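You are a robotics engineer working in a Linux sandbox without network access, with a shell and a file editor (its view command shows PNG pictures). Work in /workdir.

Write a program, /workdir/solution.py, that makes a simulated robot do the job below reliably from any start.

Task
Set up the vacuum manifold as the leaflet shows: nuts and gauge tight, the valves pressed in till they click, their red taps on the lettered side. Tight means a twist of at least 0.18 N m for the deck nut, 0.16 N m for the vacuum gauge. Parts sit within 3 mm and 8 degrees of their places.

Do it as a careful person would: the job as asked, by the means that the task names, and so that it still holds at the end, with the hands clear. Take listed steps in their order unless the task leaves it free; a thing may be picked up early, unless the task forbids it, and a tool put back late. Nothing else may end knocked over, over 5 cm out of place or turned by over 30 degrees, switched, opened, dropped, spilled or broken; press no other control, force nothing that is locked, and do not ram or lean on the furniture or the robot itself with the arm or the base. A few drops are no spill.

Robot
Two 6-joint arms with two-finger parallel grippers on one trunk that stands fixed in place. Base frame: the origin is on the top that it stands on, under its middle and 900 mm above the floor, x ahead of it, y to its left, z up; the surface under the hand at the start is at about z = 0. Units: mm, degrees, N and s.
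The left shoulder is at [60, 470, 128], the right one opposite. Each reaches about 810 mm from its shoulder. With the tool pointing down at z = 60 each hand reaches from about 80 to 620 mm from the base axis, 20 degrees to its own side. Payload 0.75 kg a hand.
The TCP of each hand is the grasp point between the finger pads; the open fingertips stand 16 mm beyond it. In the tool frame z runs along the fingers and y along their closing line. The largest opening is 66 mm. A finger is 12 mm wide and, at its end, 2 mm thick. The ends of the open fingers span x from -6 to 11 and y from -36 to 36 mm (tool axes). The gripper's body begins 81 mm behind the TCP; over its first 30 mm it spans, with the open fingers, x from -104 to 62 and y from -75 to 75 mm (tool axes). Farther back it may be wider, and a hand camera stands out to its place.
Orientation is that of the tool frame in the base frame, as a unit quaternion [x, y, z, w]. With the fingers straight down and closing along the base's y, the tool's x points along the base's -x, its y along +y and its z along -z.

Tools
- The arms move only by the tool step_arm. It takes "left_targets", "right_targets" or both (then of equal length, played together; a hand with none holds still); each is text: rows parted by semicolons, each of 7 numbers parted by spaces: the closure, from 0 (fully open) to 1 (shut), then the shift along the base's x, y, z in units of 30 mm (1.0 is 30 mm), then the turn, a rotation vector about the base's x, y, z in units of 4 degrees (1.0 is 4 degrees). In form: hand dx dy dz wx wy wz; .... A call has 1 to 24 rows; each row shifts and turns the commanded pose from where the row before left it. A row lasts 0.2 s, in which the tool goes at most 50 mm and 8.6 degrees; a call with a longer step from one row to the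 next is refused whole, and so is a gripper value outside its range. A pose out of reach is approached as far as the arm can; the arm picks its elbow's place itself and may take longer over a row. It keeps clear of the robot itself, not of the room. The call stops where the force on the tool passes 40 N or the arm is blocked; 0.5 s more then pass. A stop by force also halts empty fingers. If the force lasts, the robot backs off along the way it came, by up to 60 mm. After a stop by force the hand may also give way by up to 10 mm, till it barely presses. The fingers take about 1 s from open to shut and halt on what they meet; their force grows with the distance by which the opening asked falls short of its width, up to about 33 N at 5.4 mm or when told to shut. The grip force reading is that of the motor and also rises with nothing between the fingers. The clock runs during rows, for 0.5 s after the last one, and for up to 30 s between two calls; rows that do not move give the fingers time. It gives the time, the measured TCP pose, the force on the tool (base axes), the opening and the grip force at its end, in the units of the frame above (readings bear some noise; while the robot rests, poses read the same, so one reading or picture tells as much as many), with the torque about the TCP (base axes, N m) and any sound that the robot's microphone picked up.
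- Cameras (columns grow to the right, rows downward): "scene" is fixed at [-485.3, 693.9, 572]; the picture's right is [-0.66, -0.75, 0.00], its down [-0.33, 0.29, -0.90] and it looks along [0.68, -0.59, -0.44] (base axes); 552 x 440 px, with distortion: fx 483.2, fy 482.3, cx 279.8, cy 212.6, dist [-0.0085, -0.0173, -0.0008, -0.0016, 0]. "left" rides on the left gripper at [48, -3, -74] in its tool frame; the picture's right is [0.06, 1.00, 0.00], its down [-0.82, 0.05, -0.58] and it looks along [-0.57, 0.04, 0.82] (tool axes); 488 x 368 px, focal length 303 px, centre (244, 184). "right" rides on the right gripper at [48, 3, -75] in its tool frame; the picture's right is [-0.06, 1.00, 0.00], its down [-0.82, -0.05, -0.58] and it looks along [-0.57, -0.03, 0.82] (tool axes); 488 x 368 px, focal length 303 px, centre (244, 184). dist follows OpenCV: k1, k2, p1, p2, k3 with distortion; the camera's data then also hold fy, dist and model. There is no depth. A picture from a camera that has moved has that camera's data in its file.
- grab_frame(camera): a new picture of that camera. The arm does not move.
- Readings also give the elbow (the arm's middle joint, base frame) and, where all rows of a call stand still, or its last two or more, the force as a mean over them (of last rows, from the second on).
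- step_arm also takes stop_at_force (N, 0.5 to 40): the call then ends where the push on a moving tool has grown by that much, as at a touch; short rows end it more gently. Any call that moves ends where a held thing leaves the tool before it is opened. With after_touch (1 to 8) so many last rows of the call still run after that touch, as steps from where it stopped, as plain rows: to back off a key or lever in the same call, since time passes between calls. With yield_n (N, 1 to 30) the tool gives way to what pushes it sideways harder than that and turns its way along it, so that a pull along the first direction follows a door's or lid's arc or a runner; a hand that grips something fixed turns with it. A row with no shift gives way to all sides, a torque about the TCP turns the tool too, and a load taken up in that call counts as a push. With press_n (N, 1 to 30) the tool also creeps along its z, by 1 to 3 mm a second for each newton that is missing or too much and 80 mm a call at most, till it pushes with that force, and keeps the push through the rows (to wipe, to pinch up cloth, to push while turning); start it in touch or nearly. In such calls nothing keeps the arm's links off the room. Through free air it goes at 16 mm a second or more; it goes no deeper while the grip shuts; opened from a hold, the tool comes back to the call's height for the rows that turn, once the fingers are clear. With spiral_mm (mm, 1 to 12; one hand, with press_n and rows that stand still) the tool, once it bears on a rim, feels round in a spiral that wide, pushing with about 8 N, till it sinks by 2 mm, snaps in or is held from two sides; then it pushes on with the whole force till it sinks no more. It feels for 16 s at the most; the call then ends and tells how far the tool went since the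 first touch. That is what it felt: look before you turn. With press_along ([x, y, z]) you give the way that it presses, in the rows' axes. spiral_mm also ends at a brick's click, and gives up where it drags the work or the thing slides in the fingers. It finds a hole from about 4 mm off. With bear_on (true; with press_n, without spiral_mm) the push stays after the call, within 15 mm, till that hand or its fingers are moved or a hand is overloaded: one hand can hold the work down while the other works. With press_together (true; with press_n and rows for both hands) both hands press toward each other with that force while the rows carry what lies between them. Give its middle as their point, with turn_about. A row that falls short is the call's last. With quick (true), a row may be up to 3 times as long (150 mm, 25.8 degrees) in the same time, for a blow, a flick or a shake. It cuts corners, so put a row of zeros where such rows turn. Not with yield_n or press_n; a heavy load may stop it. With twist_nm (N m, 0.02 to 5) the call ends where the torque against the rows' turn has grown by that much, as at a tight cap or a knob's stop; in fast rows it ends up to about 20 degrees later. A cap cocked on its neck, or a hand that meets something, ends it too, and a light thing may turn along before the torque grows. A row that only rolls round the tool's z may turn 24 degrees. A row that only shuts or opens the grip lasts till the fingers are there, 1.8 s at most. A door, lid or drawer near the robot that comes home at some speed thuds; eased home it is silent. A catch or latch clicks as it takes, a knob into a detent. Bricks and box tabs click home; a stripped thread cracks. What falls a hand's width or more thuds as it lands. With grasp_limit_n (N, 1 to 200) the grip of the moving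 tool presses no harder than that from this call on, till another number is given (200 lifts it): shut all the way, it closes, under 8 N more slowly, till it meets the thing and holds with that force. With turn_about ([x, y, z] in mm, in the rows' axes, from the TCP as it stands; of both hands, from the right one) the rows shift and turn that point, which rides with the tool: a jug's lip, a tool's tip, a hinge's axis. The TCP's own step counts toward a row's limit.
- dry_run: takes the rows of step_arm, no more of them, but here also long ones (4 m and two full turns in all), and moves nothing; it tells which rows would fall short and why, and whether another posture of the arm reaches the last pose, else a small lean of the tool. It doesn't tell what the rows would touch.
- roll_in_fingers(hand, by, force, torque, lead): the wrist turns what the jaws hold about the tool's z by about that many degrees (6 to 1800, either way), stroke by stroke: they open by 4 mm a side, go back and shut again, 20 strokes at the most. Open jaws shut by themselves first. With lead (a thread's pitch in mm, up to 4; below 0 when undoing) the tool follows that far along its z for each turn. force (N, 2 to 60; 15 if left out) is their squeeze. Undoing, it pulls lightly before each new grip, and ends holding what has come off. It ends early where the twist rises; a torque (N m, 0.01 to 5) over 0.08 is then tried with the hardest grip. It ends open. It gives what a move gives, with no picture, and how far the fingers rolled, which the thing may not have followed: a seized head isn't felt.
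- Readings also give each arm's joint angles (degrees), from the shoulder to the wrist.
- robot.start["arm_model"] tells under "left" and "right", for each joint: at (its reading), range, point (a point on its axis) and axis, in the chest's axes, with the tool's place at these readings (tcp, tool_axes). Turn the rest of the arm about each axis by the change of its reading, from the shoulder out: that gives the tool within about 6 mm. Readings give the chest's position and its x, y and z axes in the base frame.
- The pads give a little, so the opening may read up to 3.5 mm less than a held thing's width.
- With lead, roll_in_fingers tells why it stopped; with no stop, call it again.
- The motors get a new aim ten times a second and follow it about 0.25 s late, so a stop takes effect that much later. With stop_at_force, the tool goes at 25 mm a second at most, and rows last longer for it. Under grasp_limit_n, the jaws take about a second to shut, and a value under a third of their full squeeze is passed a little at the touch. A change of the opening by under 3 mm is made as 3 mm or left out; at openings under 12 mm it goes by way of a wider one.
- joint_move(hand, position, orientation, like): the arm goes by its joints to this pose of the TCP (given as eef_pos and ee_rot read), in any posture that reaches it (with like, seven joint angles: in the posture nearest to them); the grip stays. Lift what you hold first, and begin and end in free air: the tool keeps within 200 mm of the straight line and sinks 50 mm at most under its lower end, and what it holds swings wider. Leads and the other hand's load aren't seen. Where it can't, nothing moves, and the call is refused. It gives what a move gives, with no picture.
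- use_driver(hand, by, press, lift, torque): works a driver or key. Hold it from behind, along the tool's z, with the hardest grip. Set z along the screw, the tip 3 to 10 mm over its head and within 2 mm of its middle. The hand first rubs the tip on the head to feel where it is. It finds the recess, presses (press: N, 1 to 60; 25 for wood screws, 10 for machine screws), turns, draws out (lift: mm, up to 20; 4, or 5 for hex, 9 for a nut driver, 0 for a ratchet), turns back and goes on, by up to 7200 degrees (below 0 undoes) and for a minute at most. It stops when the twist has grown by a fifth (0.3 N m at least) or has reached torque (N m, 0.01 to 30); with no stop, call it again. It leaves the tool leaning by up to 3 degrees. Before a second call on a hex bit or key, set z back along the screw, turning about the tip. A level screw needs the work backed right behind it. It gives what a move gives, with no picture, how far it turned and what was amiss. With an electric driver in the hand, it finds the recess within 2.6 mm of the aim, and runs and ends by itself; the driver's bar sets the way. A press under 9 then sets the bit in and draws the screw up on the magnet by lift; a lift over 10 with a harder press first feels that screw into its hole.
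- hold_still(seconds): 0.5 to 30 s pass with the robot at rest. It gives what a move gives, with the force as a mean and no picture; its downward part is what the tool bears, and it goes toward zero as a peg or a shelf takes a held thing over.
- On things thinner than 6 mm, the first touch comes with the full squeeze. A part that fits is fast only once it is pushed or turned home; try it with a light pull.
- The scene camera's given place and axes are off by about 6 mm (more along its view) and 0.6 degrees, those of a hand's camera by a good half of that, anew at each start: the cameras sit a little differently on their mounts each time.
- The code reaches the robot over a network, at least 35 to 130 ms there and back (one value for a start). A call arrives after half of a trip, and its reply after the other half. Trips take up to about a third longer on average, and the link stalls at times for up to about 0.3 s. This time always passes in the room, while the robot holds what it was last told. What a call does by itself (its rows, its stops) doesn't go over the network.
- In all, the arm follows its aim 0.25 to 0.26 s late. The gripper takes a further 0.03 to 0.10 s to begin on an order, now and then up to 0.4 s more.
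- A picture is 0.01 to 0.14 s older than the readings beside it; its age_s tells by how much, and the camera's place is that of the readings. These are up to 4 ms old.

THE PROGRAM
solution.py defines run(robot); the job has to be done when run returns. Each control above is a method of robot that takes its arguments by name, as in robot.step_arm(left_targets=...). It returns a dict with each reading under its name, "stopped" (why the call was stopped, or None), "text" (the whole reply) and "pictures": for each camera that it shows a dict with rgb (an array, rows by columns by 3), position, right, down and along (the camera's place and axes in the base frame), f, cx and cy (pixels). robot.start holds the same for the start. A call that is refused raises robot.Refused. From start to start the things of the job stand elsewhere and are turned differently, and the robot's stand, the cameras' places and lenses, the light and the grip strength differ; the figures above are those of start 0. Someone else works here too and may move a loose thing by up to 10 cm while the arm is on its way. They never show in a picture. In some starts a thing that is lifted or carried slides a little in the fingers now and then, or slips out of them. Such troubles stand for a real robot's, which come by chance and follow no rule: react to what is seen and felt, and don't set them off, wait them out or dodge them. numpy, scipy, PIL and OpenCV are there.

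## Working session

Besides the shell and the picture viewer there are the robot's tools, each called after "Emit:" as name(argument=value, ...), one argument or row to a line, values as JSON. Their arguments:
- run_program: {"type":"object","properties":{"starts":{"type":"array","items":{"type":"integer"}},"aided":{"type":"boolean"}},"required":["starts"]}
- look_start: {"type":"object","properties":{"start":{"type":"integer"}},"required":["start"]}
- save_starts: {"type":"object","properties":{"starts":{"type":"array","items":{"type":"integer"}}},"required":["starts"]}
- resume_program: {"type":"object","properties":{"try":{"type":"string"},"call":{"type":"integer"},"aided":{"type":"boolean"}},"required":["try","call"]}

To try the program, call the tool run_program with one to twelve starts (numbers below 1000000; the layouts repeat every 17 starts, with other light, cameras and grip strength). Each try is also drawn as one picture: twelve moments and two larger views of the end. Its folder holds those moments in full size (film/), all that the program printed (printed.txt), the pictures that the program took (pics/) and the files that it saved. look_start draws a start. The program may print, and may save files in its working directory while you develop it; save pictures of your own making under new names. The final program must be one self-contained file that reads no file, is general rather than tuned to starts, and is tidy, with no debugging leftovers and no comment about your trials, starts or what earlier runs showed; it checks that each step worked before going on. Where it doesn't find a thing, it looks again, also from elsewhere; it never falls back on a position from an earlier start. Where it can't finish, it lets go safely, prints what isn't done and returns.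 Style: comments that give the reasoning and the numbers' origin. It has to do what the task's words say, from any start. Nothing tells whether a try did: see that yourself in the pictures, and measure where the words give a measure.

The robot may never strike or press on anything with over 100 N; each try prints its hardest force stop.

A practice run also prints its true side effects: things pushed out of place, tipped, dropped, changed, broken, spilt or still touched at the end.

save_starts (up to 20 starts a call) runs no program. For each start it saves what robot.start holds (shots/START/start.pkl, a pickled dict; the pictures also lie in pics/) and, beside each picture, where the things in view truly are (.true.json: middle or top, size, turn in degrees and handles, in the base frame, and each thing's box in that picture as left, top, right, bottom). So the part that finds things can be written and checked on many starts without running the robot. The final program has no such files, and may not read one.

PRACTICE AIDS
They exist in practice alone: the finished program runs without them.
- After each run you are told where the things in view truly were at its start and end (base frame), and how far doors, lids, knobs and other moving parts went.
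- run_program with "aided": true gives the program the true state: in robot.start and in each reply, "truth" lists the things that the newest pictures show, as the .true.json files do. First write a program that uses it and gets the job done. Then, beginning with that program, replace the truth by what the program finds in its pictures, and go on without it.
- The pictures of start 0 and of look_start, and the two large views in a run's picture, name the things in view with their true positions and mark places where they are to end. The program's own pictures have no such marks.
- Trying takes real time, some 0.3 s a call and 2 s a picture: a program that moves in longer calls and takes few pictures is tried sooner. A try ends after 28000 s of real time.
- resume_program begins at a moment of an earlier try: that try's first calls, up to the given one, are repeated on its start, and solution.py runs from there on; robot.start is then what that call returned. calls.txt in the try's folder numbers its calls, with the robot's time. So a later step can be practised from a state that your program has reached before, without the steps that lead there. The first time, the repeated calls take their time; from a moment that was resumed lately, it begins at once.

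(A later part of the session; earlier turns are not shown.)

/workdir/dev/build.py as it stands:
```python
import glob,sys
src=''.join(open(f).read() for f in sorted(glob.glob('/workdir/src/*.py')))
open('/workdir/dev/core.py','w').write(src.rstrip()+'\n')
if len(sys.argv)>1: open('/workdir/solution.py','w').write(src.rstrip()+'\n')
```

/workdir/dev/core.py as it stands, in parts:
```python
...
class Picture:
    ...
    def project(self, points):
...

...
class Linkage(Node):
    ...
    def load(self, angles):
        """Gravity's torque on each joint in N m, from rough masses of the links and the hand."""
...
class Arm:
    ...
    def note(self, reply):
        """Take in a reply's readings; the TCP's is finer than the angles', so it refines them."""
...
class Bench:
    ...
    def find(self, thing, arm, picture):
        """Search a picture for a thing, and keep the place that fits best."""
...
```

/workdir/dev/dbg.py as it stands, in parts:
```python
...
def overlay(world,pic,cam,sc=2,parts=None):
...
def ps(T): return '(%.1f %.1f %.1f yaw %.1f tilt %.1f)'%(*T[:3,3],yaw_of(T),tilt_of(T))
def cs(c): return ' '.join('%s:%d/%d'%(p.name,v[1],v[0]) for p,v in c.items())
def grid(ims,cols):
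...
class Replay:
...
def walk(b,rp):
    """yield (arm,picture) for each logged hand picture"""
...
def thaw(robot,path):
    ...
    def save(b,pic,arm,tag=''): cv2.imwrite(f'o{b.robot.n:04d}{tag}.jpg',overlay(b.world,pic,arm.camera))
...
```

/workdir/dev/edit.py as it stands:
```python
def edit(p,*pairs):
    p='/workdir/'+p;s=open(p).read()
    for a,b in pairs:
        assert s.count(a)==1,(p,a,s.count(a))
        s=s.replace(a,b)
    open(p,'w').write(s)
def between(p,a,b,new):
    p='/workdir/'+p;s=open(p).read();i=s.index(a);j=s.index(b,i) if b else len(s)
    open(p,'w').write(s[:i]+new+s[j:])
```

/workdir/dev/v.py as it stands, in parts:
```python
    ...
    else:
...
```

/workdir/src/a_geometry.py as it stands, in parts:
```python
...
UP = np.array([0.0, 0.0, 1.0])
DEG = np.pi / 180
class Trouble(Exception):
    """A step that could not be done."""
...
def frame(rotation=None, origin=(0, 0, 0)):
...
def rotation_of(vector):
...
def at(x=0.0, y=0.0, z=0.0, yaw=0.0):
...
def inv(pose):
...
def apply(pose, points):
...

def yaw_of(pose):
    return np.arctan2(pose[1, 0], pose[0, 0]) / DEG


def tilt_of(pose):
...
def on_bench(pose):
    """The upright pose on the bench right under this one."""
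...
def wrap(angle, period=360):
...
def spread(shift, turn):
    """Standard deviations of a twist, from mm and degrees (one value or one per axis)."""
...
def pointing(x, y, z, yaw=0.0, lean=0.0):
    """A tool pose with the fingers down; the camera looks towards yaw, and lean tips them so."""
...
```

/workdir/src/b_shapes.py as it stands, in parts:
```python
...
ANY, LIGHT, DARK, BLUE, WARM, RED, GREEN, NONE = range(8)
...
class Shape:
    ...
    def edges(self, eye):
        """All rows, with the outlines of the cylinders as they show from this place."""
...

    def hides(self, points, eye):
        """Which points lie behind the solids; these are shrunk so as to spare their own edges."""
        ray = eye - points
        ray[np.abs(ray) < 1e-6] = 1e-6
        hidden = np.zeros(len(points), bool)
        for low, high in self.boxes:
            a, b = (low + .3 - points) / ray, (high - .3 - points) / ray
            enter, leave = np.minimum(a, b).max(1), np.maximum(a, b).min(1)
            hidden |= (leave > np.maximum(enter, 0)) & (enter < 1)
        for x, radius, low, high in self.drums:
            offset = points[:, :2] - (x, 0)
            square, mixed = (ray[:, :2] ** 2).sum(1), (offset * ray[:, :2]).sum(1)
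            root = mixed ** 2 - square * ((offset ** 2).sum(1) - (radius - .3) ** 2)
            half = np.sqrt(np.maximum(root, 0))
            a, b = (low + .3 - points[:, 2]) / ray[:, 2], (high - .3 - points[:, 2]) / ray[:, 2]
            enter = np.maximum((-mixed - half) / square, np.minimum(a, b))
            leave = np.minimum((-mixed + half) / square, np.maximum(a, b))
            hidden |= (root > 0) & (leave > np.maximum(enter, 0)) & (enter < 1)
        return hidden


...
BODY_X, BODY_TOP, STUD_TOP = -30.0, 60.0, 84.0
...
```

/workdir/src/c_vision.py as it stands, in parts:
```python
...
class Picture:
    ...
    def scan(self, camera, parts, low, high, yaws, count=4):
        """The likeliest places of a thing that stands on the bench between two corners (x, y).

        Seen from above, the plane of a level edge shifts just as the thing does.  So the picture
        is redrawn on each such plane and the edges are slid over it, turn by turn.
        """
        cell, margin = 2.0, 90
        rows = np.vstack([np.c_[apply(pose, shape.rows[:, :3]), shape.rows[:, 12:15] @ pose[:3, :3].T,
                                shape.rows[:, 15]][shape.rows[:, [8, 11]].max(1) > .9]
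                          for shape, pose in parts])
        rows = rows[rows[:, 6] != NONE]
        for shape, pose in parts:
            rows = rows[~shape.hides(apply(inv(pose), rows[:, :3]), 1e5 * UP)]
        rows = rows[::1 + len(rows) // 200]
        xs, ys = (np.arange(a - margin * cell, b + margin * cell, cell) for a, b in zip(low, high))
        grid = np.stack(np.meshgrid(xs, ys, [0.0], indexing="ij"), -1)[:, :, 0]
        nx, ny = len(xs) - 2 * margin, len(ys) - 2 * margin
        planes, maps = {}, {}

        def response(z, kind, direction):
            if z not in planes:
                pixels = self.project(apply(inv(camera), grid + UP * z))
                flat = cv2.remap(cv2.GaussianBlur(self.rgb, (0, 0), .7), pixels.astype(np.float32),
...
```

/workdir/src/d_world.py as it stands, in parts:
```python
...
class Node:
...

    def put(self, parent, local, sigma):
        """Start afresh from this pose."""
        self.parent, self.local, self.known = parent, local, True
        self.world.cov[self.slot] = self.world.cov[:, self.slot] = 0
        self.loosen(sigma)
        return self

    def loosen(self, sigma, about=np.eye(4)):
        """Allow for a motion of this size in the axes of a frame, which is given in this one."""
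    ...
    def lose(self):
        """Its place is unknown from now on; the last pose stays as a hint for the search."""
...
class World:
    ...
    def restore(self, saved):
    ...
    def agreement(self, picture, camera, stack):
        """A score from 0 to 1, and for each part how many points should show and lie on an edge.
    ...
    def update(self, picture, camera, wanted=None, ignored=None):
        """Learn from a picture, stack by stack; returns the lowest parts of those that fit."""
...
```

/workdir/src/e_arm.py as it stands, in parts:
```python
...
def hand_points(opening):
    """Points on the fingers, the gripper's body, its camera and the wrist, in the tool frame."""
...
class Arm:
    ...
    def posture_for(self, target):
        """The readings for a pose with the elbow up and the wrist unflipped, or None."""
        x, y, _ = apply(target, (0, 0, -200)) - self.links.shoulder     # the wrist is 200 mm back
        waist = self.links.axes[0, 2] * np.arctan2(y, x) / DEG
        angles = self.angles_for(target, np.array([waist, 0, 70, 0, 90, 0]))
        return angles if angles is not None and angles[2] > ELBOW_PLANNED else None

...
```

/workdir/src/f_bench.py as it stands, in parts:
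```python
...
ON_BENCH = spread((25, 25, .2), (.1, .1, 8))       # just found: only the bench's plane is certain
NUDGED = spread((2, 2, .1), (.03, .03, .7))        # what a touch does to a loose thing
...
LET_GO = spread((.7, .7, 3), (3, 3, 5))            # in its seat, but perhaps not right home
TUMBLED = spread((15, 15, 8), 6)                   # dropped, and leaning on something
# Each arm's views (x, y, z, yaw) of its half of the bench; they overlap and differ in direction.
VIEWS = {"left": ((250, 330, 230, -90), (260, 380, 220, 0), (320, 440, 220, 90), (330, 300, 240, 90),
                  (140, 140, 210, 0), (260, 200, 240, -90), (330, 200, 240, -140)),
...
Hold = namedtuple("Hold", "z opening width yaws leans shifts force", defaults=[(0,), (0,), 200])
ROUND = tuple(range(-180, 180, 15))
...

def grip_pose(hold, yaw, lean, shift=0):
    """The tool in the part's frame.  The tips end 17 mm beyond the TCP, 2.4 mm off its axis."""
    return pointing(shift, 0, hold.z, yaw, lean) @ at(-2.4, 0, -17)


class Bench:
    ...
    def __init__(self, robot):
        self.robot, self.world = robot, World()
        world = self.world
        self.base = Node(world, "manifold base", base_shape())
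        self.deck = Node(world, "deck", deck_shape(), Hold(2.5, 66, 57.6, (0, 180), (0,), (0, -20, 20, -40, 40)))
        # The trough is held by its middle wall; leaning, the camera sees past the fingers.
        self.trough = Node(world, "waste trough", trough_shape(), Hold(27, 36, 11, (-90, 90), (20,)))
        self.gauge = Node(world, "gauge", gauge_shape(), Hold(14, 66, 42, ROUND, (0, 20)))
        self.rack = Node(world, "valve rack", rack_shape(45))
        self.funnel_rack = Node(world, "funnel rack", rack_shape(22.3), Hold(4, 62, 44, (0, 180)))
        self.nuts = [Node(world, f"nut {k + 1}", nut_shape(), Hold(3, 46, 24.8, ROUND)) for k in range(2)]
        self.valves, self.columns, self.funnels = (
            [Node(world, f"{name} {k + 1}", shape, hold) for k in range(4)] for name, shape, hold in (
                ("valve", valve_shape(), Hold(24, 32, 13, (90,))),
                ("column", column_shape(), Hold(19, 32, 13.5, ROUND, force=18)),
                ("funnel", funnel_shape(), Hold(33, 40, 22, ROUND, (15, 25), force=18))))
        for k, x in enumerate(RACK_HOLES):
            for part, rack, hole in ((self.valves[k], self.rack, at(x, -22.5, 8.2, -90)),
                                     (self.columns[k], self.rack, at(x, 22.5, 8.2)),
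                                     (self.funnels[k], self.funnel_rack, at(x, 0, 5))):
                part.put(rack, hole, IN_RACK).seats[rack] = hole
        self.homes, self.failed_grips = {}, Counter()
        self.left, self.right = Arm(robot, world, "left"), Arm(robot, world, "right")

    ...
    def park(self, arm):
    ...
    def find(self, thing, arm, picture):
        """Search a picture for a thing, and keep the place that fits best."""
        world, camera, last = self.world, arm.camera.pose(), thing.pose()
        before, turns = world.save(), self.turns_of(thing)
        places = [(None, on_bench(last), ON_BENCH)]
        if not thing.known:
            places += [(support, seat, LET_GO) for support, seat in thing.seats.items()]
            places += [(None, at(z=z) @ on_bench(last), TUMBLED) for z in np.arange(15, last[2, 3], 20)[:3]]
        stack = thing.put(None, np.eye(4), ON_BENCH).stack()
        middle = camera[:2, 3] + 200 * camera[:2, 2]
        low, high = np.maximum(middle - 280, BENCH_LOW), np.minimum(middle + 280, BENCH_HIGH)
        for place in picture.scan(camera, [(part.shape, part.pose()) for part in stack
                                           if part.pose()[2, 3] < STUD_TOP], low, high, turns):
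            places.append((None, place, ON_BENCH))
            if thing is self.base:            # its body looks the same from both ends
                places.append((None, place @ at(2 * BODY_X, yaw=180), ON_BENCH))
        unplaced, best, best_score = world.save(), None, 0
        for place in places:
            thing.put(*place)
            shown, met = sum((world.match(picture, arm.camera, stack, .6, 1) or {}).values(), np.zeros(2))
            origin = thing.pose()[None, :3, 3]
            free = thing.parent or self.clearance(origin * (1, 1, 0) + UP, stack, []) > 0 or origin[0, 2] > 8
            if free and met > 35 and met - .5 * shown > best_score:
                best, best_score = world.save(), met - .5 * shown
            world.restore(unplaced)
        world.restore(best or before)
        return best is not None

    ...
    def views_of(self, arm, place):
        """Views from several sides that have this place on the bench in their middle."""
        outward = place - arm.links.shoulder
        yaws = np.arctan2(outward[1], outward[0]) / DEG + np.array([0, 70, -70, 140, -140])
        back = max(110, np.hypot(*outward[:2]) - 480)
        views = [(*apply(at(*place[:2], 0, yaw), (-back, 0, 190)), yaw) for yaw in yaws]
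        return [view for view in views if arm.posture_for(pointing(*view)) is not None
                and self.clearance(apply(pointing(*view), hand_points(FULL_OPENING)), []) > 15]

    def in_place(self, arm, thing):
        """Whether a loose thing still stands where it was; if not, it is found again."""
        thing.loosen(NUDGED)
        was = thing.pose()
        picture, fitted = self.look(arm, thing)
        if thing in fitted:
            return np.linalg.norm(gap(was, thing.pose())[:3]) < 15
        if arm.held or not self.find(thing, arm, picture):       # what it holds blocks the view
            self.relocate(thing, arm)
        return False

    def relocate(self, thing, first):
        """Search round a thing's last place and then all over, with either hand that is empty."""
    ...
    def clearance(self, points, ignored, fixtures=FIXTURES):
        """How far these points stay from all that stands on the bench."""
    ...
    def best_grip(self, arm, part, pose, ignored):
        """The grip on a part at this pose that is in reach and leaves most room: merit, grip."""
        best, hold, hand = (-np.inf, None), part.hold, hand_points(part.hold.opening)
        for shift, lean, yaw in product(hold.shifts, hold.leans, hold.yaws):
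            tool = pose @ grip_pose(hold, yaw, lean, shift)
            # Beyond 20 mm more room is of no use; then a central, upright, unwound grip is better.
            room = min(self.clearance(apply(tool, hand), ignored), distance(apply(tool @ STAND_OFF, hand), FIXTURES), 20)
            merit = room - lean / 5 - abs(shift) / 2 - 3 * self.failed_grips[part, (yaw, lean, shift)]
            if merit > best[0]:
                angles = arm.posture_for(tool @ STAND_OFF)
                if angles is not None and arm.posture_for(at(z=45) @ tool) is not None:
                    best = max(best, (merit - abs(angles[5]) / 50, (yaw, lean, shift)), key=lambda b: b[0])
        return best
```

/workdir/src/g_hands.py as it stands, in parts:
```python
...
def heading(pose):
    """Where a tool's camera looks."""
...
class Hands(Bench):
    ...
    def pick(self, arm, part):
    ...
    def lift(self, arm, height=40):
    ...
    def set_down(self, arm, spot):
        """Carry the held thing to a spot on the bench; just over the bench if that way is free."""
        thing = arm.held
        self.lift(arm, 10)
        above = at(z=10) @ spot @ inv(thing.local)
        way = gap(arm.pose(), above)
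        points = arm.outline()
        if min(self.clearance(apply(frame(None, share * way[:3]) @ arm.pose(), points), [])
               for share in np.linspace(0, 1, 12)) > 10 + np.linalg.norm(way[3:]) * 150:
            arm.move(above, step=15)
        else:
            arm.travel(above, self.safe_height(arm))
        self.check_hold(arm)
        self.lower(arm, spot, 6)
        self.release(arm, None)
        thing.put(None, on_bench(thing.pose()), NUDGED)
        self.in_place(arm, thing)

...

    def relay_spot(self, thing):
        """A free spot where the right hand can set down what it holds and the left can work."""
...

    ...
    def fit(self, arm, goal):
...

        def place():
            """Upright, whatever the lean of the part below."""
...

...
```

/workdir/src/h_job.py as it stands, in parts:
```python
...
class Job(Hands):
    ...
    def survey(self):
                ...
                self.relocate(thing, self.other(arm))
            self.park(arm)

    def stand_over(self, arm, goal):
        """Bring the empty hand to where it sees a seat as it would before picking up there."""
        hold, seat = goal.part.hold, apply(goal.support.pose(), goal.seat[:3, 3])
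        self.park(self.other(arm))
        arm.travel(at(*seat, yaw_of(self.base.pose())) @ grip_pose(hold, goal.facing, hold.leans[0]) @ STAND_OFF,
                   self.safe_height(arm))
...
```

Emit:
resume_program(
  try="041_start56",
  call=876,
)

```text
start 56: the program ran to its end; ended at 1823 s after 242 calls; force stops 2, the hardest at 46 N; side effects: none; picture: runs/044_start56/film.png
truly, at the start (base frame, mm): manifold base middle [195.0, 142.0, 42.0], turned -73.0 degrees; waste trough middle [283.0, -97.0, 22.0], turned 20.0 degrees; manifold deck middle [298.0, 389.0, 6.0], turned -1.0 degrees; spin column middle [216.0, 521.0, 26.0], turned -97.0 degrees; column funnel middle [203.0, -223.0, 34.0], turned -90.0 degrees; spin column middle [261.0, 516.0, 26.0], turned -97.0 degrees; column funnel middle [248.0, -223.0, 34.0], turned -90.0 degrees; spin column middle [306.0, 511.0, 26.0], turned -97.0 degrees; column funnel middle [293.0, -224.0, 34.0], turned -90.0 degrees; spin column middle [350.0, 506.0, 26.0], turned -97.0 degrees; column funnel middle [338.0, -224.0, 34.0], turned -90.0 degrees; deck nut middle [141.0, -204.0, 8.0], turned -82.0 degrees; deck nut middle [317.0, -311.0, 8.0], turned -75.0 degrees; vacuum gauge middle [447.0, -262.0, 18.0], turned -121.0 degrees; luer valve middle [208.0, 477.0, 29.0], turned -97.0 degrees; luer valve middle [253.0, 472.0, 29.0], turned -97.0 degrees
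truly, at the end (base frame, mm): manifold base middle [193.0, 143.0, 42.0], turned -73.0 degrees; manifold deck middle [184.0, 171.0, 66.0], turned -73.0 degrees; spin column middle [201.0, 114.0, 111.0], turned -102.0 degrees; column funnel middle [203.0, -223.0, 34.0], turned -90.0 degrees; spin column middle [189.0, 152.0, 111.0], turned -102.0 degrees; column funnel middle [248.0, -223.0, 34.0], turned -90.0 degrees; spin column middle [178.0, 190.0, 111.0], turned -90.0 degrees; column funnel middle [293.0, -224.0, 34.0], turned -90.0 degrees; spin column middle [64.0, 173.0, 7.0], turned 102.0 degrees; column funnel middle [338.0, -224.0, 34.0], turned -90.0 degrees; deck nut middle [154.0, 272.0, 80.0], turned 15.0 degrees; deck nut middle [215.0, 71.0, 80.0], turned 113.0 degrees; vacuum gauge middle [235.0, 7.0, 68.0], turned -7.0 degrees; luer valve middle [199.0, 113.0, 83.0], turned -72.0 degrees; luer valve middle [187.0, 151.0, 83.0], turned -72.0 degrees; luer valve middle [175.0, 189.0, 83.0], turned -72.0 degrees
```

```bash
cd /workdir; tail -n +14 runs/044*/log.txt | cut -c1-170
```

```text
872 t1249 l hold column 4:67/83 0.84 in tool [ 3.33  0.17 39.98] tilt 1.8 w 12.4
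873 t1252 l press_=3 tips [174.05 227.81 116.38] F [-0.8  1.1  0.5] Tz -0.03 j6 -81 w 12.4  stops so far: 2, the hardest at 46 N
874 t1254 l press_=1 tips [174.05 227.81 116.29] F [0.  1.6 5.7] Tz 0.02 j6 -81 w 12.4  stops so far: 2, the hardest at 46 N
877 t1256 l look base:0.73/977
column 4: the column 4 has clung to the fingers BACKOFF insist:1695 > lay:1609 > confirm:1595 > misfit:1510 > check_empty:1357
881 t1265 l hold column 4:69/75 0.94 in tool [ 1.74  0.85 40.1 ] tilt 1.6 w 12.0
882 t1265 l look base:0.77/1002 c4:0.92/75 vrack:0.89/40
884 t1267 l hold column 4:57/75 0.77 in tool [ 1.84  0.88 40.18] tilt 1.8 w 12.0
889 t1274 l approach miss [-1.15  0.56 -0.43  0.22 -0.11 -0.02]
894 t1279 l approach miss [ 0.59  0.88  0.16 -0.13  0.02 -0.02]
899 t1285 l approach miss [-1.06  0.07  0.27 -0.17  0.12  0.01]
904 t1290 l approach miss [-0.45 -0.38  1.07 -0.22  0.1  -0.  ]
905 t1293 l stop_a=6 tips [173.13 226.66 115.95] F [ 0.   1.9 -2.8] Tz -0.03 j6 -80 w 11.9 row 8: F  stops so far: 2, the hardest at 46 N
905 t1293 l lower -> height -1.3 miss [-0.11 -0.62]
906 t1293 l hold column 4:55/75 0.76 in tool [ 1.89  0.91 40.09] tilt 1.9 w 11.9
907 t1296 l press_=3 tips [173.15 227.05 115.93] F [0.9 3.2 5.2] Tz -0.03 j6 -80 w 11.9  stops so far: 2, the hardest at 46 N
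908 t1297 l press_=1 tips [173.15 226.95 115.93] F [-0.1  2.4  6.8] Tz -0.04 j6 -80 w 11.8  stops so far: 2, the hardest at 46 N
911 t1300 l look base:0.75/1061
915 t1305 l look base:0.71/1262 vrack:0.97/44
918 t1309 l look base:0.70/1382 vrack:0.97/43
column 4: the column 4 does not show at its place BACKOFF insist:1695 > lay:1609 > confirm:1595 > misfit:1524
921 t1315 l look base:0.72/1224
921 t1315 l find column 4 NO
923 t1320 l look base:0.74/986
923 t1320 l find column 4 NO
925 t1326 l look base:0.74/1298
925 t1326 l find column 4 NO
928 t1338 l look base:0.78/1299 vrack:0.92/143
928 t1338 l find column 4 NO
932 t1352 l look base:0.74/1319
932 t1352 l find column 4 NO
934 t1359 l look base:0.73/1426 frack:0.90/55
934 t1359 l find column 4 NO
936 t1365 l look vrack:0.98/142
936 t1365 l find column 4 NO
938 t1369 l look vrack:0.97/224
938 t1369 l find column 4 NO
940 t1372 l look vrack:0.99/172 base:0.70/143
940 t1372 l find column 4 NO
942 t1377 l look base:0.67/1438
942 t1377 l find column 4 NO
944 t1383 l look base:0.70/1278 frack:0.84/317
944 t1383 l find column 4 NO
946 t1388 l look base:0.73/1280 frack:0.61/41
946 t1388 l find column 4 NO
951 t1400 r look base:0.81/1523 vrack:0.71/25
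951 t1400 r find column 4 NO
953 t1405 r look base:0.67/1066 vrack:0.91/62
953 t1405 r find column 4 NO
955 t1408 r look base:0.70/892 frack:0.84/524
955 t1408 r find column 4 NO
957 t1410 r look base:0.82/571 frack:0.81/447
957 t1410 r find column 4 NO
959 t1415 r look frack:0.90/229
959 t1415 r find column 4 NO
962 t1423 r look frack:0.87/403
962 t1423 r find column 4 NO
965 t1432 r look frack:0.84/492
965 t1432 r find column 4 NO
967 t1437 r look frack:0.81/362 base:0.67/204
967 t1437 r find column 4 NO
column 4: cannot find the column 4 BACKOFF insist:1695 > lay:1604 > take:1436 > relocate:1241
971 t1445 l look base:0.70/1233
971 t1445 l find column 4 NO
973 t1449 l look base:0.71/988
973 t1449 l find column 4 NO
975 t1456 l look base:0.75/1306
975 t1456 l find column 4 NO
978 t1468 l look base:0.79/1311 vrack:0.84/144
978 t1468 l find column 4 NO
982 t1481 l look base:0.74/1328
982 t1481 l find column 4 NO
984 t1488 l look base:0.72/1402 frack:0.90/55
984 t1488 l find column 4 NO
986 t1494 l look vrack:0.99/145
986 t1494 l find column 4 NO
988 t1499 l look vrack:0.97/226
988 t1499 l find column 4 NO
990 t1502 l look vrack:0.98/165 base:0.66/155
990 t1502 l find column 4 NO
992 t1506 l look base:0.68/1413
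992 t1506 l find column 4 NO
994 t1513 l look base:0.73/1278 frack:0.87/313
994 t1513 l find column 4 NO
996 t1518 l look base:0.75/1272 frack:0.73/55
996 t1518 l find column 4 NO
1001 t1530 r look base:0.78/1532 vrack:0.89/59
1001 t1530 r find column 4 NO
1003 t1534 r look base:0.74/1077 vrack:0.95/59
1003 t1534 r find column 4 NO
1005 t1537 r look base:0.72/892 frack:0.82/524
1005 t1537 r find column 4 NO
1007 t1539 r look base:0.78/582 frack:0.85/445
1007 t1539 r find column 4 NO
1009 t1544 r look frack:0.90/259
1009 t1544 r find column 4 NO
1012 t1552 r look frack:0.85/395
1012 t1552 r find column 4 NO
1015 t1561 r look frack:0.87/459
1015 t1561 r find column 4 NO
1017 t1566 r look frack:0.83/362 base:0.67/202
1017 t1566 r find column 4 NO
column 4: cannot find the column 4 BACKOFF insist:1695 > lay:1604 > take:1436 > relocate:1241
1021 t1574 l look base:0.71/1251
1021 t1574 l find column 4 NO
1023 t1578 l look base:0.73/989
1023 t1578 l find column 4 NO
1025 t1585 l look base:0.73/1300
1025 t1585 l find column 4 NO
1028 t1597 l look base:0.75/1308 vrack:0.87/140
1028 t1597 l find column 4 NO
1032 t1610 l look base:0.76/1309
1032 t1610 l find column 4 NO
1034 t1617 l look base:0.75/1430 frack:0.90/57
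1034 t1617 l find column 4 NO
1036 t1623 l look vrack:0.98/146
1036 t1623 l find column 4 NO
1038 t1628 l look vrack:0.97/227
1038 t1628 l find column 4 NO
1040 t1630 l look vrack:0.99/167 base:0.76/147
1040 t1630 l find column 4 NO
1042 t1635 l look base:0.69/1436
1042 t1635 l find column 4 NO
1044 t1641 l look base:0.73/1294 frack:0.84/317
1044 t1641 l find column 4 NO
1046 t1646 l look base:0.75/1267 frack:0.60/42
1046 t1646 l find column 4 NO
1051 t1658 r look base:0.78/1512 vrack:0.80/47
1051 t1658 r find column 4 NO
1053 t1662 r look base:0.74/1064 vrack:0.96/61
1053 t1662 r find column 4 NO
1055 t1664 r look base:0.71/896 frack:0.84/520
1055 t1664 r find column 4 NO
1057 t1667 r look base:0.78/590 frack:0.86/444
1057 t1667 r find column 4 NO
1059 t1672 r look frack:0.89/237
1059 t1672 r find column 4 NO
1062 t1680 r look frack:0.88/393
1062 t1680 r find column 4 NO
1065 t1689 r look frack:0.88/481
1065 t1689 r find column 4 NO
1067 t1693 r look frack:0.82/369 base:0.71/205
1067 t1693 r find column 4 NO
column 4: cannot find the column 4 BACKOFF insist:1695 > lay:1604 > take:1436 > relocate:1241
1071 t1701 l look base:0.71/1220
1071 t1701 l find column 4 NO
1073 t1706 l look base:0.73/974
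1073 t1706 l find column 4 NO
1075 t1712 l look base:0.74/1270
1075 t1712 l find column 4 NO
1078 t1723 l look base:0.77/1306 vrack:0.90/143
1078 t1723 l find column 4 NO
1082 t1737 l look base:0.76/1336
1082 t1737 l find column 4 NO
1084 t1744 l look base:0.74/1397 frack:0.89/55
1084 t1744 l find column 4 NO
1086 t1750 l look vrack:0.98/154
1086 t1750 l find column 4 NO
1088 t1754 l look vrack:0.98/230
1088 t1754 l find column 4 NO
1090 t1757 l look vrack:1.00/167 base:0.67/151
1090 t1757 l find column 4 NO
1092 t1762 l look base:0.69/1443
1092 t1762 l find column 4 NO
1094 t1767 l look base:0.73/1282 frack:0.85/318
1094 t1767 l find column 4 NO
1096 t1772 l look base:0.75/1321 frack:0.66/44
1096 t1772 l find column 4 NO
1101 t1784 r look base:0.80/1506
1101 t1784 r find column 4 NO
1103 t1787 r look base:0.73/1076 vrack:0.94/60
1103 t1787 r find column 4 NO
1105 t1790 r look base:0.73/898 frack:0.86/536
1105 t1790 r find column 4 NO
1107 t1792 r look base:0.77/607 frack:0.86/454
1107 t1792 r find column 4 NO
1109 t1797 r look frack:0.89/244
1109 t1797 r find column 4 NO
1112 t1805 r look frack:0.86/399
1112 t1805 r find column 4 NO
1115 t1814 r look frack:0.86/477
1115 t1814 r find column 4 NO
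1117 t1819 r look frack:0.86/369 base:0.59/198
1117 t1819 r find column 4 NO
column 4: cannot find the column 4 BACKOFF insist:1695 > lay:1604 > take:1436 > relocate:1241
TROUBLE gave up
```

```bash
cd /workdir; python dev/v.py 3 0.55 044_start56 881h 906h 911 915 918 921; python - <<'EOF'
import pickle
log=pickle.load(open('/workdir/runs/044_start56/log.pkl','rb'))
for i,(n,kw,r) in enumerate(log):
    k=845+i
    if 874<=k<=880 or 908<=k<=918: print(k,n,kw.get('left_targets','')[:8],r.get('left_gripper_width'),r.get('left_gripper_force'),r.get('left_wrist_force'),r.get('left_eef_pos'),[l for l in r['text'].split('\n') if 'heard' in l])
EOF
```

```text
874 step_arm 1.00000  12.4 33.1 [0.0, 1.6, 5.7] [165.8, 223.1, 131.0] []
875 step_arm 0.59848  26.3 0.1 [-0.4, -1.6, 3.8] [165.7, 222.9, 130.5] []
876 step_arm 0.59848  26.3 0.1 [-2.4, 5.5, -3.7] [165.3, 223.2, 171.3] []
877 grab_frame  None None None None []
878 step_arm 1.00000  12.0 32.3 [0.3, 3.0, -0.9] [165.7, 223.0, 171.9] []
879 step_arm 1.00000  12.0 32.7 [1.2, -2.2, 0.7] [165.3, 222.0, 211.3] []
880 step_arm 1.00000  12.0 32.9 [0.4, 0.4, -1.5] [164.5, 224.1, 184.1] []
908 step_arm 1.00000  11.8 33.1 [-0.1, 2.4, 6.8] [165.1, 222.6, 130.9] []
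909 step_arm 0.59848  26.8 0.0 [1.3, -1.2, 4.4] [164.5, 222.1, 130.2] []
910 step_arm 0.59848  26.8 0.1 [0.6, -2.3, 1.9] [163.2, 222.4, 171.0] ['heard: thud']
911 grab_frame  None None None None []
912 step_arm 1.00000  0.0 26.3 [1.8, -2.4, 2.1] [163.1, 222.4, 170.8] []
913 step_arm 0.00000  65.9 0.1 [0.9, -2.4, 1.2] [163.1, 222.5, 170.8] []
914 step_arm 0.00000  65.9 0.0 [-1.0, 2.1, -2.1] [149.2, 217.5, 201.2] []
915 grab_frame  None None None None []
916 step_arm 0.00000  65.9 0.0 [-0.1, 2.8, -2.1] [149.1, 217.4, 201.5] []
917 step_arm 0.00000  65.9 0.0 [1.2, 2.5, -2.1] [136.4, 211.8, 233.1] []
918 grab_frame  None None None None []
```

View /workdir/dev/m.png

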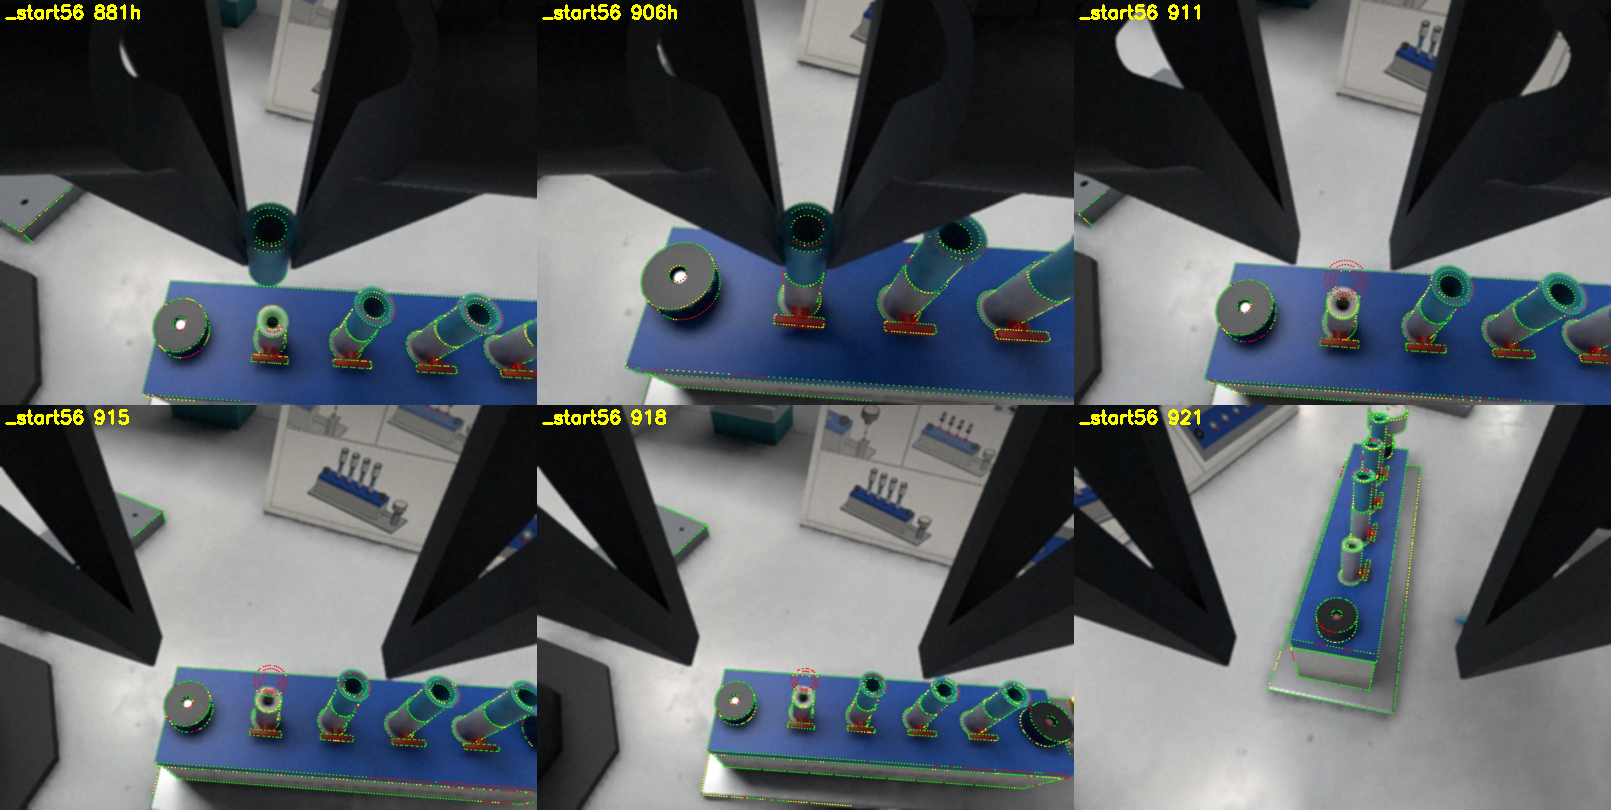

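```bash
cd /workdir; for p in column funnel; do echo $p; grep -h "PICKED $p [1-4]" runs/041*/log.txt | awk '{print $8}' | sort -n | uniq -c | awk '{printf "%s×%s ", $2,$1} END{print ""}'; done; grep -h "PICKED column" runs/041_start56/log.txt; grep -h "hold column" runs/041*/log.txt | awk '{print $NF}' | sort -n | uniq -c | awk '{printf "%s×%s ", $2,$1} END{print ""}'
```

```text
column
11.0×4 11.2×3 11.3×3 11.4×1 11.5×5 11.6×5 11.7×4 11.8×1 11.9×5 12.0×2 12.1×5 12.2×3 12.4×2 12.5×1 
funnel
20.9×3 21.0×3 21.1×5 21.2×6 21.3×1 21.4×3 21.6×5 21.7×1 21.8×11 21.9×2 
762 t1104 l PICKED column 1 w 12.0 heading 22 lean 0
794 t1148 l PICKED column 2 w 12.2 heading 22 lean 0
826 t1190 l PICKED column 3 w 11.8 heading 7 lean 0
858 t1233 l PICKED column 4 w 12.4 heading 7 lean 1
11.0×20 11.2×12 11.3×18 11.4×9 11.5×14 11.6×22 11.7×8 11.8×1 11.9×23 12.0×5 12.1×24 12.2×12 12.4×8 
```

```bash
cd /workdir; cat > /tmp/e4.py <<'EOF'
import sys; sys.path.insert(0,'/workdir/dev')
from edit import *
edit('src/a_geometry.py',
('''def yaw_of(pose):
    return np.arctan2(pose[1, 0], pose[0, 0]) / DEG
''','''def bearing(vector):
    return np.arctan2(vector[1], vector[0]) / DEG


def yaw_of(pose):
    return bearing(pose[:, 0])
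'''))
edit('src/b_shapes.py',
('''    def hides(self, points, eye):''','''    def lying(self, tilt, roll=0):
        """Its pose on the bench when it has fallen over towards x."""
        rotation = rotation_of([0, tilt * DEG, 0]) @ rotation_of(UP * roll * DEG)
        return frame(rotation, -UP * (self.rows[:, :3] @ rotation[2]).min())

    def hides(self, points, eye):'''))
between('src/c_vision.py','        cell, margin = 2.0, 90','        xs, ys =','''        rows = []
        for shape, pose in parts:
            own = shape.edges(1e5 * pose[2, :3])
            own = own[(np.maximum(own[:, 6:9] @ pose[2, :3], own[:, 9:12] @ pose[2, :3]) > .3)
                      & (np.abs(own[:, 3:6] @ pose[2, :3]) < .7) & (own[:, 15] != NONE)]
            rows.extend(np.c_[apply(pose, own[:, :3]), own[:, 12:15] @ pose[:3, :3].T, own[:, 15]])
        rows = np.array(rows)
        for shape, pose in parts:
            rows = rows[~shape.hides(apply(inv(pose), rows[:, :3]), 1e5 * pose[2, :3])]
        rows = rows[::1 + len(rows) // 200]
        layer = 1 + len(np.unique(rows[:, 2].round())) // 6      # a slanted rim would need many planes
        rows[:, 2] = (rows[:, 2] / layer).round() * layer
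        cell = 2.0
        margin = int(np.linalg.norm(rows[:, :2], axis=1).max() / cell) + 2
''')
edit('src/d_world.py',
('''    def put(self, parent, local, sigma):''','''    def put(self, parent, local, sigma, about=np.eye(4)):'''),
('''        self.loosen(sigma)
        return self
''','''        self.loosen(sigma, about)
        return self
'''))
edit('src/e_arm.py',
('''        x, y, _ = apply(target, (0, 0, -200)) - self.links.shoulder     # the wrist is 200 mm back
        waist = self.links.axes[0, 2] * np.arctan2(y, x) / DEG
''','''        wrist = apply(target, (0, 0, -200))
        waist = self.links.axes[0, 2] * bearing(wrist - self.links.shoulder)
'''))
edit('src/f_bench.py',
('''TUMBLED = spread((15, 15, 8), 6)                   # dropped, and leaning on something
''','''TUMBLED = spread((15, 15, 8), 6)                   # dropped, and leaning on something
LYING = spread((10, 10, .7), (5, 3, 8))            # fallen over on the bench
'''),
('Hold(19, 32, 13.5, ROUND, force=18)','Hold(19, 32, 13, ROUND, force=12)'),
('''def grip_pose(hold, yaw, lean, shift=0):
    """The tool in the part's frame.  The tips end 17 mm beyond the TCP, 2.4 mm off its axis."""
    return pointing(shift, 0, hold.z, yaw, lean) @ at(-2.4, 0, -17)
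''','''def grip_pose(hold, yaw, lean, shift=(0, 0, 0)):
    """The tool in the part's frame.  The tips end 17 mm beyond the TCP, 2.4 mm off its axis."""
    return at(*shift) @ pointing(0, 0, hold.z, yaw, lean) @ at(-2.4, 0, -17)


def grips_on(hold, pose):
    """The ways (yaw, lean, shift) to grip a part at this pose.

    The hand can lean 50 degrees before its body meets the bench.  So it takes a lying part aslant
    from the top end, and leans the other way to fit it.  From straight above it can only move it.
    """
    if tilt_of(pose) < 40:
        return [(yaw, lean, (shift, 0, 0)) for shift, lean, yaw in product(hold.shifts, hold.leans, hold.yaws)]
    tilt, upward = round(np.arccos(pose[2, 2]) / DEG), round(bearing(pose[2]))
    shift = tuple((5 * UP - 2 * pose[2, :3]).round())         # clear of a tap, and past the axis
    return [(upward, lean - tilt, shift) for lean in (50, 35, 0)] + [(upward + 180, tilt, shift)]
'''),
('''        self.homes, self.failed_grips = {}, Counter()
''','''        self.falls, self.homes, self.failed_grips = {}, {}, Counter()
'''),
('''        for place in picture.scan(camera, [(part.shape, part.pose()) for part in stack
                                           if part.pose()[2, 3] < STUD_TOP], low, high, turns):
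            places.append((None, place, ON_BENCH))
            if thing is self.base:            # its body looks the same from both ends
                places.append((None, place @ at(2 * BODY_X, yaw=180), ON_BENCH))
''','''        for place in picture.scan(camera, [(part.shape, part.pose()) for part in stack
                                           if part.pose()[2, 3] < STUD_TOP], low, high, turns):
            places.append((None, place, ON_BENCH))
            if thing is self.base:            # its body looks the same from both ends
                places.append((None, place @ at(2 * BODY_X, yaw=180), ON_BENCH))
        for fall in self.falls.get(thing, []):
            rest = thing.shape.lying(*fall)
            places += [(None, place @ rest, LYING, inv(rest)) for place in
                       picture.scan(camera, [(thing.shape, rest)], low, high, range(0, 360, 10))]
'''),
('''        yaws = np.arctan2(outward[1], outward[0]) / DEG + np.array''','''        yaws = bearing(outward) + np.array'''),
('''        thing.loosen(NUDGED)
        was = thing.pose()
''','''        was = thing.pose()
        thing.loosen(NUDGED, frame(was[:3, :3].T))
'''),
('''        for shift, lean, yaw in product(hold.shifts, hold.leans, hold.yaws):
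''','''        for yaw, lean, shift in grips_on(hold, pose):
'''),
('merit = room - lean / 5 - abs(shift) / 2 -','merit = room - abs(lean) / 5 - abs(shift[0]) / 2 -'))
edit('src/g_hands.py',
('''        thing.put(None, on_bench(thing.pose()), NUDGED)
''','''        if tilt_of(spot) < 1:
            thing.put(None, on_bench(thing.pose()), NUDGED)
'''))
between('src/g_hands.py','    def relay_spot','        def place():','''    def relay_spot(self, giver, taker):
        """A free spot where one hand can set down what it holds, and this or the other can work."""
        thing = giver.held
        stack, hand, offers = thing.stack(), hand_points(thing.hold.opening), []
        # The giver should face the middle; a long thing is to lie across the arms' way.
        yaw, middle = yaw_of(thing.pose()), 70 if giver is self.right else -70
        yaw -= wrap(heading(giver.pose()) - middle) if thing.hold.yaws is ROUND else wrap(yaw, 180)
        for x, y in product(range(130, 340, 20), range(-370, 400, 10)):
            spot = at(x, y, 0, yaw)
            if tilt_of(thing.source) > 40:    # a lying part points its top at the taker
                turn = bearing(taker.links.shoulder - (x, y, 0)) - bearing(thing.source[:, 2])
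                spot = at(x, y, thing.source[2, 3], turn) @ frame(thing.source[:3, :3])
            room = min(self.clearance(apply(spot, thing.shape.rows[::4, :3]), stack),
                       self.clearance(apply(spot @ inv(thing.local), hand), stack))
            far = max(np.hypot(*(arm.links.shoulder[:2] - (x, y))) for arm in (giver, taker))
            if room > 12:
                offers.append((abs(far - 400) - 2 * min(room, 35) - min(x, 170), spot))
        best, most = None, -10
        for _, spot in sorted(offers, key=lambda offer: offer[0])[:60]:
            if most < 10 and all(giver.posture_for(at(z=z) @ spot @ inv(thing.local)) is not None for z in (0, 60)):
                merit = min(self.best_grip(taker, part, spot @ inv(thing.pose()) @ part.pose(), stack)[0]
                            for part in stack[1:] or stack)
                best, most = (spot, merit) if merit > most else (best, most)
        if best is None:
            raise Trouble(f"there is no free spot to pass the {thing.name} to the {taker.side} hand")
        return best

    def pass_on(self, giver, taker, thing):
        """Move a thing to where the taker can take it, or take from it."""
        self.park(self.other(giver))
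        self.pick(giver, thing)
        self.homes.setdefault(thing, on_bench(thing.source))
        self.set_down(giver, self.relay_spot(giver, taker))

    def take(self, arm, part):
        """Get a part into this hand, with the other's help if it is too far off."""
        other = self.other(arm)
        if arm.held is not part:
            if not part.root().known:
                self.relocate(part.root(), self.left if part.pose()[1, 3] > 0 else self.right)
            if other.held or self.best_grip(arm, part, part.pose(), part.root().stack())[1] is None:
                self.pass_on(other, arm, part.root())
            self.park(other)
            self.pick(arm, part)
            self.lift(arm)
        if tilt_of(part.local) > 60:          # it lay too awkwardly for a grip that can fit it
            self.pass_on(arm, arm, part)
            self.take(arm, part)

    def turn_in_seat(self, arm, goal):
        """How to turn the held part so as to suit the camera, as far as its symmetry allows."""
        part, seat = arm.held, goal.support.pose() @ goal.seat
        turn = yaw_of(goal.support.root().pose()) + goal.facing - heading(seat @ inv(part.local))
        if part.hold.yaws is not ROUND:
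            return turn - wrap(turn, 360 / len(part.hold.yaws))
        if tilt_of(part.local) < 30:
            return turn
        body = hand_points(part.hold.opening)

        def merit(turn):
            """A hand that leans far needs room and reach above all."""
            tool = seat @ at(yaw=turn) @ inv(part.local)
            postures = [arm.posture_for(at(z=z) @ tool) for z in (0, 80)]
            if any(angles is None for angles in postures):
                return -np.inf
            return min(self.clearance(apply(tool, body[body[:, 2] < -40]), [part]), 25) - abs(postures[0][5]) / 20

        return max(ROUND, key=merit)

    def fit(self, arm, goal):
        """Put the held part into its seat."""
        part, support, root, depth = arm.held, goal.support, goal.support.root(), goal.depth
        seat = part.seats[support] = goal.seat @ at(yaw=self.turn_in_seat(arm, goal))

''')
edit('src/h_job.py',
('''            self.park(arm)

    def stand_over''','''            self.park(arm)
        # From now on a round part may also lie in one of these ways (tilt, roll), as its shape allows.
        for parts, falls in (([self.gauge], [(51,), (90,)]), (self.nuts + self.funnels, [(90,)]),
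                             (self.columns, [(87,)]), (self.valves, [(90, 0), (90, 180), (105, 90)])):
            self.falls.update(dict.fromkeys(parts, falls))

    def stand_over'''))
EOF
python /tmp/e4.py; python dev/build.py; cat dev/t_rec.py | head -40; cat dev/t_bench.py | head -30
```

```text
# recovery benchmark: truth = unperturbed fit; perturb; count right / wrong / rejected
import sys; sys.path.insert(0,'/workdir/dev')
if sys.argv[1]=='old':
    import core_old;sys.modules['core']=core_old
from t_bench import *
import collections
rng=np.random.default_rng(1);res=collections.defaultdict(lambda:np.zeros(4))
for k in sys.argv[2].split(','):
  for f in sorted(glob.glob('/workdir/cases/037_start%s/*.pkl'%k))[int(sys.argv[4])::int(sys.argv[3])]:
    b,arm,pic,wanted,ignored=load(f);w=b.world;cam=arm.camera;held=f.endswith('h.pkl')
    if held: wanted.loosen(SHIFTED,inv(wanted.local)@PADS)
    stack=[p for p in wanted.stack() if p is not ignored];s0=w.save()
    if not w.match(pic,cam,stack): print('miss',f[-18:]);continue
    G=detail(w,pic,cam,stack)[0];T0=inv(cam.pose())@wanted.pose()
    for kind in('small','far'):
        w.restore(s0)
        if held:
            if kind=='far': continue
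            flat=wanted.hold.yaws is not ROUND and 'valve' not in wanted.name
            d=PADS@exp(rng.normal(size=6)*spread((2.5,.2,3),(.3,6,0 if flat else 8)))@inv(PADS);wanted.local=d@wanted.local
        elif kind=='small': wanted.local=wanted.local@exp(rng.normal(size=6)*spread((7,5,0),(0,0,1.5)))
        else: a=rng.uniform(0,6.3)*rng.integers(2);wanted.local=wanted.local@at(*rng.uniform(30,100)*np.array([np.cos(a),np.sin(a)]),0,0)
        t=time.time();ok=w.match(pic,cam,stack)
        if not ok and held and sys.argv[1]=='old': wanted.loosen(SHIFTED*3,inv(wanted.local)@PADS);ok=w.match(pic,cam,stack)
        t=time.time()-t
        e=pxerr(pic,T0,inv(cam.pose())@wanted.pose(),G)
        res[wanted.name.rstrip(' 1234'),held,kind][0 if ok and e<2.5 else 1 if ok else 2]+=1;res[wanted.name.rstrip(' 1234'),held,kind][3]+=t
        if ok and e>=2.5 and sys.argv[1]!='old': print('wrong',f[-18:],wanted.name,kind,'%.1f'%e,'%.2f'%w.agreement(pic,cam,stack)[0])
for k in sorted(res): print(k,res[k][:3].astype(int),'%.2fs'%(res[k][3]/res[k][:3].sum()))
print('total',sum(res.values()))
import sys,glob,pickle,time; sys.path.insert(0,'/workdir/dev')
from dbg import *
logs={}
def load(f):
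    run,n=f.split('/')[-2],int(f.split('/')[-1][:-4].rstrip('h'))
    if run not in logs: logs.clear();logs[run]=pickle.load(open(f'/workdir/runs/{run}/log.pkl','rb'))
    b,cam,wanted,ignored,fing=pickle.load(open(f,'rb'))
    arm=b.left if cam is b.left.camera else b.right
    pic=Picture(logs[run][n][2]['pictures'][arm.side]);pic.fingers=fing
    return b,arm,pic,wanted,ignored
def detail(w,pic,cam,stack):
    G,M=[],[];root=stack[0].root();pose=inv(cam.pose())@root.pose();P=[]
    for part,(pts,pixels,normal,kind) in w.sightings(pic,cam,stack).items():
        off=pic.search(pixels,normal,kind,3)[0];off=np.take_along_axis(off,np.abs(off).argmin(1)[:,None],1)
        M.append((np.abs(off[:,0])<.9)&(pic.rate(pixels+off*normal,normal,kind)>.2))
        p=apply(inv(root.pose())@part.pose(),pts);P.append(p);G.append(w.gradients(pic,pose,p,normal))
    return (np.vstack(G),np.concatenate(M),np.vstack(P)) if G else None
def pxerr(pic,T0,T1,G):
    return np.percentile(np.abs(G@gap(np.eye(4),inv(T0)@T1)),90)
if __name__=='__main__':
    rng=np.random.default_rng(0);rows=[]
    for k in sys.argv[1].split(','):
      for f in sorted(glob.glob('/workdir/cases/037_start%s/*.pkl'%k))[::int(sys.argv[2])]:
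        b,arm,pic,wanted,ignored=load(f);w=b.world;cam=arm.camera;held=f.endswith('h.pkl')
        if held: wanted.loosen(SHIFTED,inv(wanted.local)@PADS)
        stack=[p for p in wanted.stack() if p is not ignored];s0=w.save()
        Mo=w.relative(wanted,cam);prior=Mo@w.cov@Mo.T
        if not w.match(pic,cam,stack,0): continue
        pos=detail(w,pic,cam,stack);T0=inv(cam.pose())@wanted.pose();neg=[]
        for k in range(3):
```

```bash
cd /workdir; export OMP_NUM_THREADS=1 OPENBLAS_NUM_THREADS=1; cat > /tmp/e5.py <<'EOF'
import sys; sys.path.insert(0,'/workdir/dev')
from edit import *
between('src/g_hands.py','        other = self.other(arm)\n        if arm.held is not part:','    def turn_in_seat','''        other = self.other(arm)
        for _ in range(3):
            if arm.held is not part:
                if not part.root().known:
                    self.relocate(part.root(), self.left if part.pose()[1, 3] > 0 else self.right)
                if other.held or self.best_grip(arm, part, part.pose(), part.root().stack())[1] is None:
                    self.pass_on(other, arm, part.root())
                self.park(other)
                self.pick(arm, part)
                self.lift(arm)
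            if tilt_of(part.local) < 60:
                return
            self.pass_on(arm, arm, part)      # it lay so that it could only be taken from above
        raise Trouble(f"the {part.name} lies too awkwardly")

''')
EOF
python /tmp/e5.py; python dev/build.py
cat >> dev/dbg.py <<'EOF'
def falls(b):
    b.falls={}
    for parts, f in (([b.gauge], [(51,), (90,)]), (b.nuts + b.funnels, [(90,)]),(b.columns, [(87,)]), (b.valves, [(90, 0), (90, 180), (105, 90)])): b.falls.update(dict.fromkeys(parts, f))
EOF
cat > dev/t_ly.py <<'EOF'
import sys; sys.path.insert(0,'/workdir/dev')
from dbg import *
run,state,name,first,last,off=sys.argv[1:7];first,last,off=int(first),int(last),int(off)
rp=Replay(f'/workdir/runs/{run}/log.pkl');rp.Refused=RuntimeError
t,b=thaw(rp,state);b.robot=b.left.robot=b.right.robot=rp;falls(b)
part=[p for p in b.world.nodes if p.name==name][0];part.lose();rp.n=first-off-2;ims=[]
b.left.note(rp.log[[i for i in range(rp.n+1) if 'left_eef_pos' in rp.log[i][2]][-1]][2]);b.right.note(b.left.reply)
for arm,pic in walk(b,rp):
    b.world.update(pic,arm.camera,b.base);t0=time.time();s=b.world.save()
    r=b.find(part,arm,pic);sc,c=b.world.agreement(pic,arm.camera,[part]) if r else (0,{})
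    print(rp.n+off,arm.side,'%.1fs'%(time.time()-t0),*([ps(part.pose()),'top %.0f'%bearing(part.pose()[:,2]),'%.2f'%sc,cs(c)] if r else ['NO']))
    if r:
        im=overlay(b.world,pic,arm.camera,4,[part]);u,v=(pic.size-1-pic.project(apply(inv(arm.camera.pose())@part.pose(),(0,0,20))))*4
        ims.append(cv2.getRectSubPix(im,(400,400),(float(u),float(v))))
    b.world.restore(s)
    if rp.n+off>=last: break
if ims: cv2.imwrite(f'dev/m{run[:3]}{run[-2:]}.png',grid(ims[:4],4) if len(ims)>=4 else grid(ims,4))
EOF
grep -n "find gauge" runs/041_start53/log.txt | head -8 | cut -c1-100
(python dev/t_ly.py 044_start56 041_start56/column3 "column 4" 921 967 845 > /tmp/a.txt 2>&1 &  python dev/t_ly.py 041_start53 041_start53/nut2 gauge 355 395 0 >/tmp/b.txt 2>&1; python dev/t_ly.py 041_start56 041_start56/column3 "column 4" 886 900 0 >>/tmp/b.txt 2>&1; wait); cat /tmp/a.txt /tmp/b.txt
```

```text
12:9 t28 r find gauge NO
17:11 t36 r find gauge NO
21:13 t42 r find gauge (371.3 -334.5 -0.0 yaw -2.9 tilt 0.0)
167:351 t599 r find gauge (375.4 -329.6 5.6 yaw -0.1 tilt 1.4)
171:356 t606 r find gauge NO
173:359 t612 r find gauge NO
175:361 t618 r find gauge NO
177:364 t627 r find gauge NO
921 left 0.8s NO
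923 left 1.5s (86.3 175.5 5.9 yaw -172.1 tilt 87.6) top -170 0.68 column 4:52/78
925 left 1.5s NO
928 left 1.3s NO
932 left 1.4s NO
934 left 1.2s NO
936 left 1.2s NO
938 left 1.5s NO
940 left 1.5s NO
942 left 0.9s NO
944 left 1.4s NO
946 left 0.6s NO
951 right 1.2s NO
953 right 0.7s NO
955 right 0.8s NO
957 right 0.7s NO
959 right 0.5s NO
962 right 0.5s NO
965 right 0.9s NO
967 right 0.8s NO
354 right 4.9s (378.0 -329.8 0.0 yaw -2.5 tilt 0.0) top 17 0.82 gauge:182/223
356 right 3.4s NO
359 right 5.3s (289.8 -289.7 22.0 yaw 153.9 tilt 89.2) top 168 0.67 gauge:60/98
361 right 1.9s NO
364 right 4.9s (289.5 -290.5 22.1 yaw 74.5 tilt 90.0) top 169 0.72 gauge:66/105
367 right 3.7s NO
369 right 3.6s NO
371 right 2.9s (289.6 -290.4 21.9 yaw 169.1 tilt 89.2) top 166 0.74 gauge:54/74
373 right 1.4s NO
376 right 2.9s (290.3 -289.6 22.1 yaw -39.7 tilt 87.9) top 169 0.75 gauge:71/98
379 right 3.0s (289.9 -288.9 21.8 yaw 133.0 tilt 89.7) top 169 0.62 gauge:71/111
381 right 3.1s NO
385 left 4.6s NO
387 left 1.7s NO
389 left 2.9s NO
391 left 3.5s NO
393 left 1.7s NO
395 left 2.8s NO
886 left 0.7s NO
888 left 1.8s (77.5 161.1 5.8 yaw -118.6 tilt 86.8) top -119 0.62 column 4:36/52
890 left 1.6s NO
893 left 1.8s (78.0 161.7 5.7 yaw -118.7 tilt 89.0) top -119 0.65 column 4:41/68
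897 left 0.5s NO
899 left 1.1s NO
901 left 1.0s NO
```

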